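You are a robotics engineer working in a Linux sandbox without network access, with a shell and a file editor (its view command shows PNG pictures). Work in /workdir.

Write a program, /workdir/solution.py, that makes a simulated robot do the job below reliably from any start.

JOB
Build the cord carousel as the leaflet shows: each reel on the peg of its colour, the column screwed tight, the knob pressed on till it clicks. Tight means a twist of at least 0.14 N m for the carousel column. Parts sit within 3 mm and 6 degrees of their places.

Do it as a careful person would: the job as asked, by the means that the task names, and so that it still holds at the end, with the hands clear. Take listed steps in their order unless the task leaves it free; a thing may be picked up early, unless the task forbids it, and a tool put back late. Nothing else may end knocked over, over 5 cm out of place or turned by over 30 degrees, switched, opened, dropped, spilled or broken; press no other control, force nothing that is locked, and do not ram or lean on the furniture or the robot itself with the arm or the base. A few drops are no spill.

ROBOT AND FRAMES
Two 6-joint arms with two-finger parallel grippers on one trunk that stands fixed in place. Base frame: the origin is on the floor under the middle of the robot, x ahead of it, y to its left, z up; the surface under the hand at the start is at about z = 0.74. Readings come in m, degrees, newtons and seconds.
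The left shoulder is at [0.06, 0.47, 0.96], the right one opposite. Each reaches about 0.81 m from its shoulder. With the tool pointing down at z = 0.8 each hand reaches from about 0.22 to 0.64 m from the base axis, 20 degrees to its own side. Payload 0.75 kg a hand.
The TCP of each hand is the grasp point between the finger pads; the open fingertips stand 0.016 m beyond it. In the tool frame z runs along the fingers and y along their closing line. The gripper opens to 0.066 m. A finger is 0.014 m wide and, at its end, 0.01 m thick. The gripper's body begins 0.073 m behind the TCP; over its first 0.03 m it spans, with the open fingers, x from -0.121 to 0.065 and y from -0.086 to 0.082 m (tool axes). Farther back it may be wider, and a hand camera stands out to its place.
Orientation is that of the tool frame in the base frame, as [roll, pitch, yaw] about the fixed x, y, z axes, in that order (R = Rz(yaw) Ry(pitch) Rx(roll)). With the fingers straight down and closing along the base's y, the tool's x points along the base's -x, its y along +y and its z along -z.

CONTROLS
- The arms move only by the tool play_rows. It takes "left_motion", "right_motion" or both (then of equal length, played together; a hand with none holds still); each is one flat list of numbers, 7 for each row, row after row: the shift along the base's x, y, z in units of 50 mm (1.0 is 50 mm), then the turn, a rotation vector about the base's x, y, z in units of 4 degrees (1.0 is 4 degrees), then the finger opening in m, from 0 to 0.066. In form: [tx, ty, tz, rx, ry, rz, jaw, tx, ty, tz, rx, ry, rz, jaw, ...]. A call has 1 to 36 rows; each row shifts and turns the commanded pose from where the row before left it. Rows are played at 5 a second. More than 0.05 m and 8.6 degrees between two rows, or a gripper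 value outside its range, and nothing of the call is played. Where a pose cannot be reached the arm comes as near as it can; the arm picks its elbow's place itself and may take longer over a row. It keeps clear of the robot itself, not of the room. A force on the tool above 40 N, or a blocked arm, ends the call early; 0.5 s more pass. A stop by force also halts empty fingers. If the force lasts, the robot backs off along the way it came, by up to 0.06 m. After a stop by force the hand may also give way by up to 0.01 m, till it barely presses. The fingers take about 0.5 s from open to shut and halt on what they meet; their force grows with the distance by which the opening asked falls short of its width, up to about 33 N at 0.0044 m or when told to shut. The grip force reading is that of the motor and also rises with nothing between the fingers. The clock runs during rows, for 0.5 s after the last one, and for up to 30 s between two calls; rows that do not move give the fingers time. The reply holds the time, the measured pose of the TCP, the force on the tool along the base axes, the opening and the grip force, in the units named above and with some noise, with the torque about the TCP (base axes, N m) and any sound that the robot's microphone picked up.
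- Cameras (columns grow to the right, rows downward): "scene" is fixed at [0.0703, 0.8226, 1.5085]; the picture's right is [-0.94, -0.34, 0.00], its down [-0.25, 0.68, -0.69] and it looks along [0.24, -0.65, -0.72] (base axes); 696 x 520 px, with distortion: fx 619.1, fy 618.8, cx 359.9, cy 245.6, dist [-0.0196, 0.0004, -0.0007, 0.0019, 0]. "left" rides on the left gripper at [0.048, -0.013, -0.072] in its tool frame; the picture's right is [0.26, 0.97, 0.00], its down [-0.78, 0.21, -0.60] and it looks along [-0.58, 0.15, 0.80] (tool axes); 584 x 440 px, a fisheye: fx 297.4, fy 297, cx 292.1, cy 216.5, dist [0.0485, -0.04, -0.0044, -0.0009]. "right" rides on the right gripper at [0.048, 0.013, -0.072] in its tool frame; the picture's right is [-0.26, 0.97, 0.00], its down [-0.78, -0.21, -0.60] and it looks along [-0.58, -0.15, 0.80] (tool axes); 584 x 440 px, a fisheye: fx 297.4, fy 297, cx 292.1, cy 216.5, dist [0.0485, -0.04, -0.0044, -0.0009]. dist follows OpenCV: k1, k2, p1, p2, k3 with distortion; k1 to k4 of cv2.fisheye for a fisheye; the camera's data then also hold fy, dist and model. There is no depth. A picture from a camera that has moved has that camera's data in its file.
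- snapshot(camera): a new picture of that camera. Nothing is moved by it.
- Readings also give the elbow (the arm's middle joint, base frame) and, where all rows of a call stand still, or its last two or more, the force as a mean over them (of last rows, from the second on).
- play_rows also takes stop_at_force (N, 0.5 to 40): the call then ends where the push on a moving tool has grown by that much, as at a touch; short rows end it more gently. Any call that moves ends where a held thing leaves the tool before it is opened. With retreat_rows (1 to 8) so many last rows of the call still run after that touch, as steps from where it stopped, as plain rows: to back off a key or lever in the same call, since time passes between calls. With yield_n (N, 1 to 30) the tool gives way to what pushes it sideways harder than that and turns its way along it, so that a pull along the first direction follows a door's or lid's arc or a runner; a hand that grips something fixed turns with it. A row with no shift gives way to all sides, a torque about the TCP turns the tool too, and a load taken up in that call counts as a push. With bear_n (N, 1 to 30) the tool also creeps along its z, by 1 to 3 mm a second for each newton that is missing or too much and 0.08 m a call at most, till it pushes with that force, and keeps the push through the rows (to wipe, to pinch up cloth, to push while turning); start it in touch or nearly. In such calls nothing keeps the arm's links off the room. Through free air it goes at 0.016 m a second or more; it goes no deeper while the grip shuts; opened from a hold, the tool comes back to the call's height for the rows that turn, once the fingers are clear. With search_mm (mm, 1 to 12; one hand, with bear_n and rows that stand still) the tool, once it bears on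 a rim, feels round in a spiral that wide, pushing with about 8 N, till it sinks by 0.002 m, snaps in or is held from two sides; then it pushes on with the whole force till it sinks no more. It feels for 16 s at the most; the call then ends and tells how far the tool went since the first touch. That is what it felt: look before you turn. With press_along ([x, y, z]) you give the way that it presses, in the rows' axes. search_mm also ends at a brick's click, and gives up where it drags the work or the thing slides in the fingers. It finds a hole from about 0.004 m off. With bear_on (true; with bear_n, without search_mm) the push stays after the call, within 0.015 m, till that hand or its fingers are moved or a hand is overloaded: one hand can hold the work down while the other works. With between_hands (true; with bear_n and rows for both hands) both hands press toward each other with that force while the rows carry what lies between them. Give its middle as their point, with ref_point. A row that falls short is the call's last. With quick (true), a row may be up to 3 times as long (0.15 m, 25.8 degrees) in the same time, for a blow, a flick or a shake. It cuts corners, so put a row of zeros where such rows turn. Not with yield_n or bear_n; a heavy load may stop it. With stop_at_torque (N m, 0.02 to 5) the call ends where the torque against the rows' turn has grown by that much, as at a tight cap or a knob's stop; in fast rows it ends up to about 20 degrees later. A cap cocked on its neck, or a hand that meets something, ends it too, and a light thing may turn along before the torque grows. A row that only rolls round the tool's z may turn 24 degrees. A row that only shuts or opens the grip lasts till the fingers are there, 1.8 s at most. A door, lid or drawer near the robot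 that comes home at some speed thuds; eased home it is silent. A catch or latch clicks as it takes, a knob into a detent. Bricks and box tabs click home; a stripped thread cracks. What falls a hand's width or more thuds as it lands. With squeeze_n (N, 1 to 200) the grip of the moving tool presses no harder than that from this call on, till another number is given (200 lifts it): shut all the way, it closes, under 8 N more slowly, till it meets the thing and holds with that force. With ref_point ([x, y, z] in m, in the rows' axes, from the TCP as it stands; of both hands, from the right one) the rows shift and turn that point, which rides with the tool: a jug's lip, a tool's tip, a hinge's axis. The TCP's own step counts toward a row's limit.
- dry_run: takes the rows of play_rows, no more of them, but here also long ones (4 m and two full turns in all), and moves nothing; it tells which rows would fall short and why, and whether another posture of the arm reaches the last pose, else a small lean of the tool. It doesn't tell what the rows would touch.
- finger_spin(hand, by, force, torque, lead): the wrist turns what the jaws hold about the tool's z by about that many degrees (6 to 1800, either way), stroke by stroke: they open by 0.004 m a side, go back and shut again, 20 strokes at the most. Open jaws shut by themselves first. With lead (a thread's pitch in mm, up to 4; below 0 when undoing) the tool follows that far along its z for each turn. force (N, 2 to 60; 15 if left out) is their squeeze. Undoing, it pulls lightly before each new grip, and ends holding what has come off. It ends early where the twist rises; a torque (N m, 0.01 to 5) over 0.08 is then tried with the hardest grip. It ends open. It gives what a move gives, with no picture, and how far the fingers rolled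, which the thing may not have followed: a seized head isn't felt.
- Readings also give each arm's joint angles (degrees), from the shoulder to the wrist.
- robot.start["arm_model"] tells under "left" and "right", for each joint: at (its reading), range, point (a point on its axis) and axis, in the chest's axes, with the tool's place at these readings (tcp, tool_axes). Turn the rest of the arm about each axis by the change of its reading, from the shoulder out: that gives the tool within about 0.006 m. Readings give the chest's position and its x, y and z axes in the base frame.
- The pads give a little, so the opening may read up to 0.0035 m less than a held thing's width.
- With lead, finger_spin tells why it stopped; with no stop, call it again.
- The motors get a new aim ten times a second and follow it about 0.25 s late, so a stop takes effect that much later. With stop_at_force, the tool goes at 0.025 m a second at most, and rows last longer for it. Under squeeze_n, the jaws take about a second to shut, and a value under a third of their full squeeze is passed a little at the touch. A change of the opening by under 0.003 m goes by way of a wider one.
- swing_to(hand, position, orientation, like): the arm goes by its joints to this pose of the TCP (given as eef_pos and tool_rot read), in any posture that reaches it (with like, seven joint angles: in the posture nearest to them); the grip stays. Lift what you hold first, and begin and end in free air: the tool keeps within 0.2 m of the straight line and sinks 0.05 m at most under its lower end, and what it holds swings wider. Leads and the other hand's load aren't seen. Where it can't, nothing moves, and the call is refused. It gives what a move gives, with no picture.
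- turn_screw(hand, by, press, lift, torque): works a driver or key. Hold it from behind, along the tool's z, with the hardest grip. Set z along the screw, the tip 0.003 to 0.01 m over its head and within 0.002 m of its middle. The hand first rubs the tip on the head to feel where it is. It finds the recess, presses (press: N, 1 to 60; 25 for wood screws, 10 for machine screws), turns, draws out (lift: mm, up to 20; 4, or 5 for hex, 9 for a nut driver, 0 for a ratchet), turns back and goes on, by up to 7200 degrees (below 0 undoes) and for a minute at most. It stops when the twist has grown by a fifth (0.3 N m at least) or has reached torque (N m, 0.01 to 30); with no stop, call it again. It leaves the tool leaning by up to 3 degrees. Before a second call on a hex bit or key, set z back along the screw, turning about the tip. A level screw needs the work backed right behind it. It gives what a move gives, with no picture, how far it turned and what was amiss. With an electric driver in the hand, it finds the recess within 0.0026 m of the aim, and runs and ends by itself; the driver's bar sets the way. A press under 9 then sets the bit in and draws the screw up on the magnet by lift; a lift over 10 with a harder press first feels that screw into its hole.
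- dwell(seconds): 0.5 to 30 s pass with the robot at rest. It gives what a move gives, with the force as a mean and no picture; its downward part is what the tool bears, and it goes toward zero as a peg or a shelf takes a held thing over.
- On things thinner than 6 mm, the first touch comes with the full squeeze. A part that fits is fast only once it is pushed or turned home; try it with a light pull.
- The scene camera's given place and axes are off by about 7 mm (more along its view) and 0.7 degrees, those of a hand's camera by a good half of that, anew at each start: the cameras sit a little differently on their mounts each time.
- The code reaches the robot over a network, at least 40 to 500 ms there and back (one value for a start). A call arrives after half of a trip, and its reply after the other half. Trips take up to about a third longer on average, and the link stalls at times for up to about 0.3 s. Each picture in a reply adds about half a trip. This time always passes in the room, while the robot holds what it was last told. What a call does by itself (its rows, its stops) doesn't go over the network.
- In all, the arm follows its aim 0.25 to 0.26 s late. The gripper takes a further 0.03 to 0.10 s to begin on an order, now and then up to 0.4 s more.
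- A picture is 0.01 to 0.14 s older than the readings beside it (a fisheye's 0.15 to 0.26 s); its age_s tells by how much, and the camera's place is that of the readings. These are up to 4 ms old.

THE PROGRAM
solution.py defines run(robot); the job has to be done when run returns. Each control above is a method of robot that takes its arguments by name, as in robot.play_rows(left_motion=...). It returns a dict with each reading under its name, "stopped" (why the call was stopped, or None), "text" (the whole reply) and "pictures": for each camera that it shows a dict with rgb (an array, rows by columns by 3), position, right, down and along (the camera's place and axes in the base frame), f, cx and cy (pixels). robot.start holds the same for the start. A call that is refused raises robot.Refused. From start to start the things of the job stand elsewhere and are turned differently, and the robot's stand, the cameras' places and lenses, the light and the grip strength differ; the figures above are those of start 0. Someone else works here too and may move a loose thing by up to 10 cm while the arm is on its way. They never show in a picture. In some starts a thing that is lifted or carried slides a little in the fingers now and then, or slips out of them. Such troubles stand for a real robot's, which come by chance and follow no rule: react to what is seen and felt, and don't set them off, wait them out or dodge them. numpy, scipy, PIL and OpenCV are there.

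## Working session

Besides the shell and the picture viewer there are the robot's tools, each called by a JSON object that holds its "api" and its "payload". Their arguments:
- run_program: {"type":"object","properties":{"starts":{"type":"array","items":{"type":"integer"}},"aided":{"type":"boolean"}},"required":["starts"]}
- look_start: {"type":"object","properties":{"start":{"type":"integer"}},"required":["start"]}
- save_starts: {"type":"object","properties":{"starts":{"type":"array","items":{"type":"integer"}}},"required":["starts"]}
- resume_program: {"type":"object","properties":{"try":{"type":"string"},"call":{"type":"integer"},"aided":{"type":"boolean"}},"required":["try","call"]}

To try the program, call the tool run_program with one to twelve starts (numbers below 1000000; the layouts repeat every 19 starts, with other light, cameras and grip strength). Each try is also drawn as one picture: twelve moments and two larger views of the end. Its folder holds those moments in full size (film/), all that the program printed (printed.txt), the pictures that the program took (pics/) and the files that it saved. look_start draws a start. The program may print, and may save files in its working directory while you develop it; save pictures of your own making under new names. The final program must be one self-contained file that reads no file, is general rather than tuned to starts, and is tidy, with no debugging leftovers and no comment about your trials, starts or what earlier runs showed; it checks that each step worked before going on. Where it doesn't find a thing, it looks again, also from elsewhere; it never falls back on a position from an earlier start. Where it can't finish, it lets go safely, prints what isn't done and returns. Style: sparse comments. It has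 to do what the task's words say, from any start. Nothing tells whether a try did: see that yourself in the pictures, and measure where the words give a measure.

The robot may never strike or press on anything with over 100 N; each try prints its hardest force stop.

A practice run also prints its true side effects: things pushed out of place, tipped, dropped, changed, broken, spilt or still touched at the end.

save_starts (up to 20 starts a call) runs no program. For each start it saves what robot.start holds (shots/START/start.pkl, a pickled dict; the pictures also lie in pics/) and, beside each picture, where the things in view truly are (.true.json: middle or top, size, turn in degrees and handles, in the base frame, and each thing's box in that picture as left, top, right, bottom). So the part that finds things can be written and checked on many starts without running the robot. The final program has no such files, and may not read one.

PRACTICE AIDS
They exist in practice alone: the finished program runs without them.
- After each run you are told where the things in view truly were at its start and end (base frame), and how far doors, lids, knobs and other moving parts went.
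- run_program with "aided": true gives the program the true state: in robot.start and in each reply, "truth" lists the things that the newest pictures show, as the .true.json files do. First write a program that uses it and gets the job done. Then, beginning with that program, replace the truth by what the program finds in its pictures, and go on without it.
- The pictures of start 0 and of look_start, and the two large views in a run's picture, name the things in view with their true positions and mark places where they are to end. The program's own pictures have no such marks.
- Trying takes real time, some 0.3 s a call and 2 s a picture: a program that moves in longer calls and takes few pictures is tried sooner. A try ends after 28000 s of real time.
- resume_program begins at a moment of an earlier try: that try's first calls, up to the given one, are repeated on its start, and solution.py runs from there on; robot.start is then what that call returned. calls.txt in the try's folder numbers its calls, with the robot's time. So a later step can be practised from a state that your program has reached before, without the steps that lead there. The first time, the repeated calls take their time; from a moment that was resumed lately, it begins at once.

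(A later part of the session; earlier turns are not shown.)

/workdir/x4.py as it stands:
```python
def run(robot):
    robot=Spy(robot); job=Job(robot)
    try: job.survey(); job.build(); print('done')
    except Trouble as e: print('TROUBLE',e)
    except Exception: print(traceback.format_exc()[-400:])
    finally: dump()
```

```bash
cd /workdir; wc -l src/*.py dev.py x4.py t7.py; cat src/a_arm.py src/b_hand.py
```

```text
  134 src/a_arm.py
  141 src/b_hand.py
  474 src/c_see.py
   12 src/d_views.py
  129 src/e_plan.py
  454 src/f_job.py
   38 dev.py
    6 x4.py
   31 t7.py
 1419 total
"""Builds the cord carousel with two soft arms and their hand cameras. Units: metres and degrees."""
from copy import copy

import cv2
import numpy as np
from scipy.optimize import least_squares, linear_sum_assignment
from scipy.spatial.transform import Rotation

TABLE = 0.74
OPEN = 0.066
UP = np.array([0.0, 0.0, 1.0])
DOWN = np.diag([-1.0, 1.0, -1.0])
norm = np.linalg.norm


class Trouble(Exception):
    """A step did not work out."""


class Setback(Exception):
    """A move did not work out and is to be planned anew."""


def rx(a):
    c, s = np.cos(np.radians(a)), np.sin(np.radians(a))
    return np.array([[1, 0, 0], [0, c, -s], [0, s, c]])


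def ry(a):
    c, s = np.cos(np.radians(a)), np.sin(np.radians(a))
    return np.array([[c, 0, s], [0, 1, 0], [-s, 0, c]])


def rz(a):
    c, s = np.cos(np.radians(a)), np.sin(np.radians(a))
    return np.array([[c, -s, 0], [s, c, 0], [0, 0, 1]])


def turn(vector):
    return cv2.Rodrigues(np.radians(np.asarray(vector, float)))[0]


def turn_of(R):
    return Rotation.from_matrix(R).as_rotvec(degrees=True)


def wrap(a, period=360):
    return (a + period / 2) % period - period / 2


def bearing(v):
    return np.degrees(np.arctan2(v[1], v[0]))


def tool(heading, tilt):
    """Fingers down and closing level, leaning outward by tilt toward heading."""
    return rz(heading) @ ry(-tilt) @ DOWN


# ---------------------------------------------------------------- arms

UPPER, OFFSET, FORE, HAND = 0.3, 0.0596, 0.3, 0.2
LIMITS = np.array([[-175, 175], [-104, 70], [2, 178], [-175, 175], [-105, 126], [-175, 175]])
FLANGE = ry(90)


class Arm:
    """Kinematics. The errors are joint zeros (6), base pose (6) and camera mount (6), in degrees and mm."""

    def __init__(self, side):
        self.side = side
        self.sign = 1 if side == "right" else -1
        self.shoulder = np.array([0.06, -0.47 * self.sign, 0.96])
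        self.errors, self.caution = np.zeros(18), 0.0
        self.mount = np.array([0.0483, 0.0129 * self.sign, -0.0721]), rz(90 + 14.85 * self.sign) @ rx(-36.67)

    def elbow(self, q):
        return self.shoulder + rz(self.sign * q[0]) @ ry(q[1]) @ [OFFSET, 0, UPPER]

    def forward(self, q):
        R = rz(self.sign * q[0]) @ ry(q[1] + q[2] - 90)
        p = self.elbow(q) + FORE * R[:, 0]
        R = R @ rx(self.sign * q[3]) @ ry(q[4]) @ rx(self.sign * q[5])
        return p + HAND * R[:, 0], R @ FLANGE

    def inverse(self, p, R):
        w = p - HAND * R[:, 2] - self.shoulder
        upper, d = np.hypot(UPPER, OFFSET), norm(w)
        crook = np.degrees(np.arctan2(OFFSET, UPPER))
        at_shoulder = np.degrees(np.arccos(np.clip((upper**2 + d**2 - FORE**2) / (2 * upper * d), -1, 1)))
        at_elbow = np.degrees(np.arccos(np.clip((upper**2 + FORE**2 - d**2) / (2 * upper * FORE), -1, 1)))
        q1 = np.degrees(np.arctan2(np.hypot(w[0], w[1]), w[2])) - at_shoulder - crook
        q2 = 180 - at_elbow + crook
        M = (rz(bearing(w)) @ ry(q1 + q2 - 90)).T @ R @ FLANGE.T
        q3, q4, q5 = np.degrees([np.arctan2(M[1, 0], -M[2, 0]), np.arccos(np.clip(M[0, 0], -1, 1)),
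                                 np.arctan2(M[0, 1], M[0, 2])])
        return np.array([self.sign * bearing(w), q1, q2, self.sign * q3, q4, self.sign * q5])

    def pose(self, q, errors=None):
        """Where the tool truly is at these joint readings."""
        e = self.errors if errors is None else errors
        p, R = self.forward(q + e[:6])
        B = turn(e[9:12])
        return B @ (p - self.shoulder) + self.shoulder + e[6:9] / 1000, B @ R

    def joints(self, p, R):
        """The joint readings at which the tool truly is at this pose."""
        e = self.errors
        B = turn(e[9:12])
        return self.inverse(B.T @ (p - self.shoulder - e[6:9] / 1000) + self.shoulder, B.T @ R) - e[:6]

    def lens(self, errors=None):
        e = self.errors if errors is None else errors
        return self.mount[0] + e[12:15] / 1000, turn(e[15:18]) @ self.mount[1]

    def camera(self, q, errors=None):
        p, R = self.pose(q, errors)
        place, axes = self.lens(errors)
        return p + R @ place, R @ axes

    def slack(self, p, R):
        """Degrees left to the nearest joint limit, straight elbow or straight wrist."""
        q = self.joints(p, R)
        return min((q - LIMITS[:, 0]).min() - 5, (LIMITS[:, 1] - q).min() - 5,
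                   q[2] - 28, q[2] + self.errors[2] - 26, q[4] - 15)

    def berth(self, p, R, balls):
        """How far balls that ride with the tool stay from the robot's own front, as the robot reckons it."""
        p, R = self.forward(self.joints(p, R))
        x, _, z = (p + balls[:, :3] @ R.T).T - balls[:, 3]
        return (x - np.interp(z, [0.825, 0.835, 0.9, 0.95], [0.2, 0.168, 0.168, 0.1])).min() - self.caution

    def heading(self, p):
        return bearing(np.asarray(p)[:2] - self.shoulder[:2])


class Hand(Arm):
    """Moves an arm to true poses. The command leads each joint by what gravity and friction hold it back."""

    def __init__(self, robot, side):
        super().__init__(side)
        self.robot = robot
        self.jaw = OPEN
        self.aim = None
        self.held = self.hold = None
        self.learned, self.heard = np.zeros((2, 6)), ""
        self.read(robot.start)

    def read(self, reply):
        self.reply = reply
        self.heard += str(reply.get("heard", ""))
        R = Rotation.from_euler("xyz", reply[self.side + "_tool_rot"], degrees=True).as_matrix()
        self.q = self.inverse(np.array(reply[self.side + "_eef_pos"]), R)
        self.p, self.R = self.pose(self.q)
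        self.opening = reply[self.side + "_opening"]
        if self.held:
            self.held.p, self.held.R = self.p + self.R @ self.hold[0], self.R @ self.hold[1]

    def take(self, part):
        """From now on the part rides with the tool."""
        self.held, self.hold = part, (self.R.T @ (part.p - self.p), self.R.T @ part.R)

    def grip(self, jaw, **options):
        self.jaw = min(jaw, OPEN)
        self.play([self.aim] * 4, **options)

    def twist(self):
        """The torque that resists a clockwise turn of the tool."""
        return -float(self.reply[self.side + "_ft_torque"] @ self.R[:, 2])

    def carrying(self, at, R):
        """The pose near R in which the held part stands upright at a place."""
        R = turn(np.degrees(np.cross(R @ self.hold[1][:, 2], UP))) @ R
        return at - R @ self.hold[0], R

    def lags(self, q):
        """Reading minus command of each joint while it turns backward and forward."""
        forearm = FORE * np.sin(np.radians(q[1] + q[2]))
        reach = forearm + OFFSET * np.cos(np.radians(q[1])) + UPPER * np.sin(np.radians(q[1]))
        sag = np.array([0, 2.9 * reach - 0.3, 1.4 * forearm, 0, 0.05, 0])
        friction = np.array([0.1, 0.1 + 1.5 * reach, 0.42, 0.2, 0.22, 0.2])
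        return np.array([sag + friction, sag - friction]) + self.learned

    def resync(self):
        """Gives the arm a known command again, where it stands."""
        p, R = self.forward(self.q - self.lags(self.q).mean(0))
        angles = Rotation.from_matrix(R).as_euler("xyz", degrees=True).tolist()
        for rise in (0, 0.005, 0.012, 0.025):
            try:
                self.read(self.robot.swing_to(hand=self.side, position=(p + rise * UP).tolist(), orientation=angles))
            except self.robot.Refused:
                continue
            self.aim = p + rise * UP, R
            return
        self.aim = p, R

    def rows(self, rows, **options):
        """Plays rows. Tells why they were cut short, if they were."""
        before = self.p
        self.read(self.robot.play_rows(**{self.side + "_motion": np.ravel(rows).tolist()}, **options))
        why = self.reply["stopped"] or ("out of reach" in self.reply["text"] and "out of reach")
        self.caution += 0.006 * ("robot's body" in self.reply["text"])
        if self.held and (self.opening < GRIPS[self.held.kind][0] / 2 or "left the tool" in str(why)):
            part, self.held = self.held, None
            part.p, part.R, part.lost = np.r_[(0.8 * part.p + 0.2 * before)[:2], TABLE], np.eye(3), True
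            self.resync()
            raise Setback(f"the {part} slipped out of the fingers")
        if why:
            self.resync()
        return why

    def play(self, aims, **options):
        rows, (p0, R0) = [], self.aim
        for p, R in aims:
            n = int(max(norm(p - p0) / 0.049, norm(turn_of(R @ R0.T)) / 8.5)) + 1
            rows += [[*(p - p0) / 0.05 / n, *turn_of(R @ R0.T) / 4 / n, self.jaw]] * n
            p0, R0 = p, R
        for k in range(0, len(rows), 36):
            why = self.rows(rows[k:k + 36], **options)
            if why:
                raise Setback(f"the {self.side} arm was held up: {why}")
        self.aim = p0, R0

    def feel(self):
        """Presses the held part down and feels round for its hole."""
        if not self.rows([[0, 0, 0, 0, 0, 0, self.jaw]] * 3, bear_n=8, search_mm=5, press_along=[0, 0, -1]):
            self.resync()

    def follow(self, poses, rest=0, free=True, **options):
        """Plays true poses, one a row."""
        q0, aims = self.q, []
        lag = self.q - self.inverse(*self.aim)
        travel = np.zeros(6)
        for pose in poses:
            q = self.joints(*pose)
            step = q - q0
            back, forth = self.lags(q)
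            share = np.clip(abs(step) / 0.04 - 0.25, 0, 1)
            lag = lag + share * (np.where(step > 0, forth, back) - lag)
            travel = np.where(step * travel > 0, travel, 0) + step
            aims.append(self.forward(q - lag))
            q0 = q
        self.play(aims + aims[-1:] * rest, **options)
        if free:
            for j in np.flatnonzero(abs(travel) > 0.05):
                way, miss = int(travel[j] > 0), np.clip(self.q[j] - q0[j], -0.6, 0.6)
                self.learned[way, j] += 0.5 * miss
                self.learned[1 - way, j] += 0.2 * miss

    def path(self, start, end, step, arc=False):
        """Poses from start to end, along a line or round the shoulder, easing in and out."""
        (p0, R0), (p1, R1) = start, end
        swing = wrap(self.heading(p1) - self.heading(p0)) if arc else 0
        near = rz(-swing) @ (p1 - self.shoulder) + self.shoulder
        spin = turn_of(R0.T @ rz(-swing) @ R1)
        length = np.hypot(norm(near - p0), np.radians(swing) * norm((p0 + near)[:2] / 2 - self.shoulder[:2]))
        n = int(1.3 * max(length / step, norm(spin) / 7, norm(turn_of(R0.T @ R1)) / 7)) + 1
        poses = []
        for t in np.arange(1, n + 1) / n:
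            t = 0.4 * t + 0.6 * t * t * (3 - 2 * t)
            Z = rz(t * swing)
            poses.append((Z @ (p0 + t * (near - p0) - self.shoulder) + self.shoulder, Z @ R0 @ turn(t * spin)))
        return poses

    def move(self, p, R=None, step=0.04, arc=False, **options):
        end = np.asarray(p, float), self.R if R is None else R
        self.follow(self.path((self.p, self.R), end, step, arc), **options)

    def settle(self, p, R, point, tolerance, tries=4):
        """Corrects until a point that rides with the tool is within tolerance of its aim, seen from above."""
        for k in range(tries + 1):
            miss = self.p + self.R @ point - p - R @ point
            if k == tries or (norm(miss[:2]) < tolerance and abs(miss[2]) < 0.001 + tolerance):
                return norm(miss[:2])
            self.follow([(p, R)], rest=1)
```

```bash
cd /workdir; cat src/f_job.py
```

```text
# ---------------------------------------------------------------- the job

STEPS = ([("ring", None), ("large", None)] + [("reel", colour) for colour in TIERS["large"]]
         + [("column", None), ("small", None)] + [("reel", colour) for colour in TIERS["small"]] + [("knob", None)])
# Over the table: where a part's underside meets its shaft, and where it comes to sit.
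SEATS = {"ring": (0.0693, 0.022), "large": (0.0693, 0.032), "column": (0.0693, 0.062), "small": (0.1505, 0.113),
         "knob": (0.1505, 0.138)}
SCREWED = 0.057


def in_hand(hand, part, scale):
    """The spread of a part between the fingers."""
    x, y, z = hand.R.T
    lever = (part.p - hand.p) * 1000
    shifts = [np.r_[way, 0, 0, 0] for way in (x, 0.4 * y, z)]
    turns = [1.5 * y, 0.5 * np.cross(y, part.R[:, 2])] + [part.R[:, 2]] * (part.kind in TIERS)
    return scale * np.array(shifts + [np.r_[np.radians(np.cross(way, lever)), way] for way in turns]).T


class Job:
    def __init__(self, robot):
        self.robot = robot
        self.hands = [Hand(robot, "left"), Hand(robot, "right")]
        self.parts, self.wall, self.active, self.top, self.ground = [], 1.0, None, None, None

    def the(self, kind, colour=None):
        return next(part for part in self.parts if (part.kind, part.colour) == (kind, colour))

    def others(self, *parts):
        return [other for other in self.parts if other not in parts and not other.lost]

    # ------------------------------------------------------------ moving

    def park(self, hand):
        p = np.array([0.3, -0.5 * hand.sign, 1.0])
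        self.active = hand
        self.travel(hand, (p, tool(hand.heading(p), 0)), 0)
        self.active = None

    def travel(self, hand, goal, rest=2):
        if self.active not in (None, hand):
            self.park(self.active)
        self.active, balls = hand, tool_balls(max(hand.jaw, hand.opening))
        if hand.held:
            load = part_balls(hand.held)
            balls = np.vstack([balls, np.c_[hand.hold[0] + load[:, :3] @ hand.hold[1].T, load[:, 3]]])
        room = Room(self.others(hand.held), self.wall)
        hand.follow(route(hand, goal, room, balls, 0.03 if hand.held else 0.04), rest=rest)

    # ------------------------------------------------------------ looking

    def look(self, hand):
        return View(hand, self.robot.snapshot(camera=hand.side)["pictures"][hand.side])

    def survey(self):
        for hand in self.hands:
            hand.resync()
        self.park(self.hands[0])
        views = []
        for hand in self.hands[::-1]:
            for *p, beyond, tilt in SURVEY[hand.side]:
                hand.move(p, tool(hand.heading(p) + beyond, tilt), arc=True, rest=2)
                views.append(self.look(hand))
            self.park(hand)
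        self.parts = read_scene(views, self.hands)
        self.top = self.the("foot")
        self.top.fitted = True
        self.wall = max(part.p[0] + part.radius for part in self.parts) + 0.025
        self.ground = cv2.convexHull(np.float32([(part.p + part.radius * rz(a)[:, 0])[:2]
                                                 for part in self.parts for a in range(0, 360, 20)]))
        note("survey", self)

    def sight(self, view, part, mm, degrees):
        """Fits a standing part to a picture and tells whether it shows there."""
        was = part.p, part.R
        seek([view], part, self.parts, sliding(part, mm, degrees))
        adjust([view], [part], self.parts, [sliding(part, mm, degrees)])
        merit = match([view], part, self.parts)
        note("sight", self, view, part, was, merit)
        if merit[0] < 0.3:
            part.p, part.R = was
        return merit[0] >= 0.3

    def sight_carousel(self, view):
        if not self.sight(view, self.top, 2, 3):
            raise Trouble("the carousel is not where it was")
        for part in self.parts:
            if part.fitted:
                part.p = np.r_[self.top.p[:2], part.p[2]]

    def confirm(self, view, part, mm, degrees):
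        if not self.sight(view, part, mm, degrees):
            part.lost = True
            raise Setback(f"the {part} is not where it should be")

    def inspect(self, view, hand):
        """Measures how the held part sits in the fingers."""
        part, fits = hand.held, []
        was = part.p, part.R
        for scale in (1, 3):
            part.p, part.R = was
            seek([view], part, self.parts, in_hand(hand, part, 1.5 * scale))
            adjust([view], [part], self.parts, [in_hand(hand, part, scale)])
            fits.append((match([view], part, self.parts)[0] - 0.02 * scale, part.p, part.R))
        merit, part.p, part.R = max(fits, key=lambda fit: fit[0])
        note("inspect", self, view, part, was, tuple(f[0] for f in fits))
        hand.take(part)

    def find(self, part):
        """Looks for a part, first from where its last place shows best."""
        def distance(post):
            hand, p, R = post
            return norm(part.p[:2] - (p + 0.2 * R[:, 2] - 0.06 * R[:, 0])[:2]) + 0.1 * (hand is not self.active)

        posts = [(hand, np.array([x, y, max(z, 0.97)]), tool(hand.heading((x, y)) + beyond, tilt))
                 for hand in self.hands for x, y, z, beyond, tilt in SURVEY[hand.side]]
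        views = []
        for hand, *pose in sorted(posts, key=distance):
            hand.jaw = OPEN
            self.travel(hand, pose)
            views.append(self.look(hand))
            found = proposals(views[-4:], part.kind, self.others(part), 3, part.colour)
            note("find", str(part), [(round(float(g), 2), f.p * 1000) for g, f in found])
            if found and found[0][0] > 0.45:
                part.p, part.R, part.lost = found[0][1].p, found[0][1].R, False
                adjust(views[-4:], [part], self.parts, [sliding(part, 3, 3)])
                if part.kind in TIERS:
                    part.pegs = name_colours([tint(views[-4:], "peg", part.peg(k), part.R, self.parts) for k in range(5)],
                                             TIERS[part.kind])
                return
        raise Trouble(f"the {part} is not to be found")

    # ------------------------------------------------------------ planning

    def seat(self, part):
        """Where a part comes to sit, and how far above that it meets its shaft or peg."""
        if part.kind == "reel":
            return self.top.peg(self.top.pegs.index(part.colour)) + PLATE * UP, SHAPE["peg"][-1, 1] - PLATE
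        entry, height = SEATS[part.kind]
        return np.r_[self.top.p[:2], TABLE + height], entry - height

    def ways(self, part, p, scene, spare=WIDE, rise=0.05):
        return {hand: stances(hand, part.kind, p, scene, self.wall, spare, rise) for hand in self.hands}

    def spots(self, part, scene):
        """Places on the table for a part, with a cost for crowding and the parts that are in the way."""
        for x, y in GRID[::12, ::12].reshape(-1, 2):
            if cv2.pointPolygonTest(self.ground, (x, y), True) < part.radius - 0.005:
                continue
            p = np.array([x, y, TABLE])
            gaps = [norm((other.p - p)[:2]) - part.radius - other.radius - 0.02 * (other.kind == "foot") for other in scene]
            blocking = [other for other, gap in zip(scene, gaps) if gap < 0.012]
            if not any(other.fitted or other.radius >= part.radius / 2 for other in blocking):
                yield 4 * len(blocking) + sum(max(0, 1 - gap / 0.05) ** 2 for gap in gaps if gap >= 0.012), p, blocking

    def detour(self, part, puts, coming):
        """The best place to set a part down, to be taken on from there when the coming parts are in place too."""
        takes, scene, found = self.ways(part, part.p, self.parts), self.others(part) + coming, []
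        guesses = [(cost + sum(min(least_cost(hand, p, ways[hand]) for hand in self.hands) for ways in (takes, puts)), cost, p, blocking)
                   for cost, p, blocking in self.spots(part, scene) if norm(p - part.p) > 0.015]
        for guess, cost, p, blocking in sorted(guesses, key=lambda g: g[0])[:40]:
            if guess > min((f[0] for f in found), default=1e3) - 0.2 * len(found):
                break
            there = copy(part)
            there.p = p
            ways = self.ways(part, p, [other for other in scene if other not in blocking] + [there])
            first, second = pairing(takes, ways), pairing(ways, puts)
            if first and second:
                found.append((cost + first[0] + second[0], there, blocking, first))
        return min(found, key=lambda f: f[0], default=None)

    def onward(self, part):
        """A rough stand-in for the stances at the carousel, for a part whose turn comes later."""
        there = np.r_[self.top.p[:2], TABLE + 0.1]
        return {hand: {tilt: (min(least_cost(hand, there, {tilt: ((tilt / 20) ** 2, 0)}) / 2, 8), 0) for tilt in TILTS}
                for hand in self.hands}

    def effort(self, part, scene):
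        return min((cost for ways in self.ways(part, part.p, scene).values() for cost, _ in ways.values()), default=np.inf)

    def set_aside(self, part, coming):
        way = self.detour(part, self.onward(part), coming)
        if way:
            self.relay(part, way)
        else:
            self.unblock(part, coming)

    def unblock(self, part, coming):
        """Moves away a neighbour that keeps the hands from a part."""
        for other in sorted(self.others(part), key=lambda other: norm(other.p - part.p))[:6]:
            if not other.fitted and self.effort(part, self.others(other)) < self.effort(part, self.parts):
                zone = Part("large", part.p)
                zone.fitted = True
                way = self.detour(other, self.onward(other), coming + [zone])
                if way:
                    return self.relay(other, way)
        raise Trouble(f"there is no way to move the {part}")

    def relay(self, part, way):
        _, there, blocking, (_, hand, tilt, here, heading) = way
        note("relay", str(part), round(way[0], 1), there.p * 1000, [str(b) for b in blocking], hand, tilt)
        if blocking:
            there.fitted = True
            return self.set_aside(blocking[0], [there] + self.coming())
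        self.pick(hand, part, here, tilt)
        self.set_down(hand, there.p, tool(heading, tilt))

    def coming(self):
        """The carousel as it will be when its next tier is full, at two turns."""
        kind = "small" if self.the("large").fitted and len(self.the("large").loaded) == 5 else "large"
        tiers = [Part(kind, np.r_[self.top.p[:2], TABLE + SEATS[kind][1]], rz(a)) for a in (0, 36)]
        for tier in tiers:
            tier.loaded, tier.fitted = set(range(5)), True
        return tiers

    def make_room(self):
        """Moves away what the next tier would cover or shut in. Tells whether there was nothing to do."""
        coming = self.coming()
        for part in self.parts:
            far = norm((part.p - self.top.p)[:2])
            if part.fitted or part.kind == coming[0].kind or far > 0.3:
                continue
            if (far < coming[0].radius + part.radius + 0.003
                    or self.effort(part, self.parts + coming) > self.effort(part, self.parts) + 4):
                self.set_aside(part, coming)
                return False
        return True

    # ------------------------------------------------------------ handling

    def pick(self, hand, part, heading, tilt):
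        hand.jaw = min(GRIPS[part.kind][0] + WIDE, OPEN)
        self.travel(hand, backed(part.kind, *grasp(part.kind, part.p, heading, tilt)))
        self.confirm(self.look(hand), part, 2, 2)
        hand.move(*grasp(part.kind, part.p, heading, tilt), step=0.02, rest=2)
        self.confirm(self.look(hand), part, 1, 1)
        note("grasp", hand, (hand.p - grasp(part.kind, part.p, heading, tilt)[0]) * 1000)
        hand.settle(*grasp(part.kind, part.p, heading, tilt), np.zeros(3), 0.0015, 2)
        hand.grip(0)
        note("shut", hand, hand.opening * 1000)
        if abs(hand.opening + 0.0015 - GRIPS[part.kind][0]) > 0.004:
            part.lost = True
            hand.grip(GRIPS[part.kind][0] + WIDE)
            raise Setback(f"the grip on the {part} failed")
        hand.take(part)
        hand.move(hand.p + 0.02 * UP, step=0.015, rest=2)
        self.inspect(self.look(hand), hand)

    def let_go(self, hand, at):
        part, hand.held = hand.held, None
        hand.grip(GRIPS[part.kind][0] + LOOSE)
        part.p, part.R = at, rz(bearing(part.R[:, 0]))
        hand.move(*backed(part.kind, hand.p, hand.R), step=0.015, rest=2)
        self.confirm(self.look(hand), part, 1.5, 2)

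    def set_down(self, hand, at, R):
        part = hand.held
        self.travel(hand, hand.carrying(at + 0.015 * UP, R))
        self.inspect(self.look(hand), hand)
        hand.move(*hand.carrying(at - 0.0015 * UP, R), step=0.008, free=False, rest=1)
        note("set", hand, (part.p - at) * 1000)
        self.let_go(hand, np.r_[part.p[:2], TABLE])

    def aim(self, hand, R, sight):
        """Brings the held part just over its shaft or peg, which a turntable would hide from sight."""
        part = hand.held
        at, depth = self.seat(part)
        if sight:
            self.travel(hand, hand.carrying(at + (depth + 0.02) * UP + 0.025 * hand.sign * R[:, 1], R))
            view = self.look(hand)
            self.inspect(view, hand)
            self.sight_carousel(view)
            at, depth = self.seat(part)
        self.travel(hand, hand.carrying(at + (depth + 0.016) * UP, R), 0)
        hand.move(*hand.carrying(at + (depth + 0.006) * UP, R), step=0.008, rest=2)
        self.inspect(self.look(hand), hand)
        note("over", hand, (part.p - at - depth * UP) * 1000)
        hand.settle(*hand.carrying(at + (depth + 0.004) * UP, R), hand.hold[0], 0.0007)
        note("settled", hand, (part.p - at - depth * UP) * 1000)

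    def lower(self, hand, R):
        """Slides the held part home. Tells whether it got there."""
        part = hand.held
        at, depth = self.seat(part)
        for z in np.linspace(depth - 0.007, -0.002, 2 + int(depth / 0.02)):
            hand.move(*hand.carrying(at + z * UP, R), step=0.008, free=False, rest=1)
            note("down", hand, (part.p - at) * 1000, round(z * 1000), hand.reply[hand.side + "_wrist_force"])
            if part.p[2] - at[2] - max(z, 0) > 0.0035 and (part.kind != "knob" or z > 0):
                hand.feel()
                note("felt", hand, (part.p - at) * 1000)
                break
        if part.kind == "knob":
            for z in np.arange(0.005, 0.025, 0.003):
                if "snap" in hand.heard or hand.reply[hand.side + "_wrist_force"][2] > 27:
                    break
                hand.move(*hand.carrying(at - z * UP, R), step=0.008, free=False, rest=1)
                note("press", hand, (part.p - at) * 1000, round(z * 1000), hand.reply[hand.side + "_wrist_force"])
            hand.resync()
            return "snap" in hand.heard
        if abs(part.p[2] - at[2]) > 0.002:
            self.inspect(self.look(hand), hand)
        return part.p[2] - at[2] < 0.003

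    def insert(self, hand, R):
        part, hand.heard = hand.held, ""
        for attempt in range(3):
            self.aim(hand, R, part.kind not in TIERS)
            if self.lower(hand, R):
                return self.let_go(hand, self.seat(part)[0])
            at, depth = self.seat(part)
            hand.move(hand.p + (at[2] + depth + 0.012 - part.p[2]) * UP, step=0.01, free=False)
        raise Setback(f"the {part} does not slide home")

    def put_back(self, hand):
        """Sets the held part down on the nearest free place."""
        part = hand.held
        tilt = -np.degrees(np.arctan2(*hand.hold[1][[0, 2], 2] * [1, -1]))
        scene = self.others(part)
        spots = [(cost + 10 * norm(p - part.p), p) for cost, p, blocking in self.spots(part, scene) if not blocking]
        for _, p in sorted(spots, key=lambda spot: spot[0]):
            for _, heading in stances(hand, part.kind, p, scene, self.wall, WIDE, 0.05, [tilt]).values():
                return self.set_down(hand, p, tool(heading, tilt))
        raise Trouble(f"there is no room to put the {part} down")

    def mount(self, part):
        """Makes a part one with the carousel."""
        part.fitted = True
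        if part.kind in TIERS:
            part.axial, self.top.axial, self.top = self.top.axial, [], part
            return
        self.parts.remove(part)
        if part.kind == "reel":
            self.top.loaded.add(self.top.pegs.index(part.colour))
        else:
            self.top.axial.append((part.kind, part.p[2]))

    def fit(self, part):
        """One move toward fitting a part. Tells whether it is on."""
        at, depth = self.seat(part)
        puts = self.ways(part, at, self.others(part), LOOSE, depth + 0.02)
        plan = pairing(self.ways(part, part.p, self.parts), puts)
        note("plan", str(part), plan and (round(float(plan[0]), 1), plan[1].side, plan[2]))
        if not plan or plan[0] > 10:
            way = self.detour(part, puts, [])
            if way and (not plan or way[0] + 4 < plan[0]):
                self.relay(part, way)
                return False
        if not plan:
            self.unblock(part, self.coming())
            return False
        _, hand, tilt, here, there = plan
        if part.kind in TIERS:
            hand.jaw = OPEN
            self.travel(hand, grasp(part.kind, at + (depth + 0.02) * UP, there, tilt))
            self.sight_carousel(self.look(hand))
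        self.pick(hand, part, here, tilt)
        self.insert(hand, tool(there, tilt))
        self.mount(part)
        return True

    # ------------------------------------------------------------ the column

    def strokes(self, flange):
        """The hand, tilt and range of headings for the longest clear stroke round the column."""
        room, balls, options = Room(self.parts, self.wall, flange[2] - 0.016), tool_balls(0.048), []
        for hand in self.hands:
            for tilt in TILTS[:5]:
                clear = []
                for beyond in range(-140, 141, 10):
                    R = tool(hand.heading(flange) + beyond, tilt)
                    good = min(hand.slack(flange + z * UP, R) for z in (0, 0.06)) > 0 and room.gap(hand, flange, R, balls) > 0.003
                    clear = clear + [hand.heading(flange) + beyond] if good else []
                    options.append((min(len(clear), 8) + len(clear) / 100 - tilt / 10, hand, tilt, clear))
        _, hand, tilt, clear = max(options, key=lambda option: option[0])
        if len(clear) < 6:
            raise Trouble("the column is out of reach")
        return hand, tilt, clear[-1], clear[0]

    def screw(self):
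        """Runs the column down with a grip that slips at the seat, then tightens it with the full grip."""
        height = TABLE + SCREWED + 0.053

        def swivel(start, end, step, **options):
            n = int(abs(end - start) / step) + 1
            hand.follow([(flange, tool(heading, tilt)) for heading in np.linspace(start, end, n + 1)[1:]], **options)

        flange = np.r_[self.top.p[:2], height]
        hand, tilt, first, last = self.strokes(flange)
        note("strokes", hand, tilt, first - last)
        hand.jaw = 0.048
        self.travel(hand, (flange + 0.065 * UP, tool(first, tilt)))
        turned = 0
        while turned < 2600:
            self.sight_carousel(self.look(hand))
            flange = np.r_[self.top.p[:2], height]
            hand.move(flange, tool(first, tilt), step=0.015)
            hand.settle(flange, tool(first, tilt), np.zeros(3), 0.0007, 2)
            hand.grip(0, squeeze_n=200)
            rest, heading, twists = hand.twist(), first, []
            note("shut", hand, hand.opening * 1000, (hand.p - flange) * 1000, rest)
            while len(twists) < 16 and (len(twists) < 2 or 0.17 < max(twists[-2:]) and twists[-1] < 0.4):
                swivel(heading, heading - 2, 7, free=False)
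                heading -= 2
                twists.append(hand.twist() - rest)
            note("twists", np.array(twists) * 100)
            tight = len(twists) > 2 and min(twists[-2:]) > 0.25
            if not tight:
                hand.grip(0, squeeze_n=10)
                swivel(heading, last, 7, free=False)
                note("ran", hand.twist(), (hand.p - flange) * 1000, hand.reply[hand.side + "_grasp_force"])
                turned += first - last
            hand.grip(0.048, squeeze_n=200)
            if tight:
                hand.move(flange + 0.06 * UP, step=0.015)
                hand.resync()
                self.top.axial[-1] = "column", TABLE + SCREWED
                return True
            swivel(last, first, 7, rest=2)
        raise Trouble("the column does not get tight")

    # ------------------------------------------------------------ the whole

    def tidy(self):
        """After a setback: empties the hands and finds what is missing."""
        for hand in self.hands:
            if hand.held:
                self.put_back(hand)
        for part in self.parts:
            if part.lost:
                self.find(part)

    def persist(self, step, *arguments):
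        """Repeats a step until it reports that it is done."""
        for _ in range(20):
            try:
                self.tidy()
                if step(*arguments):
                    return
            except Setback as setback:
                note("setback", str(setback))
        raise Trouble("too many setbacks")

    def build(self):
        for kind, colour in STEPS:
            if not any((part.kind, part.colour) == (kind, colour) and not part.fitted for part in self.parts):
                continue
            if kind in ("large", "column"):
                self.persist(self.make_room)
            self.persist(self.fit, self.the(kind, colour))
            if kind == "column":
                self.persist(self.screw)
        self.park(self.active)
```

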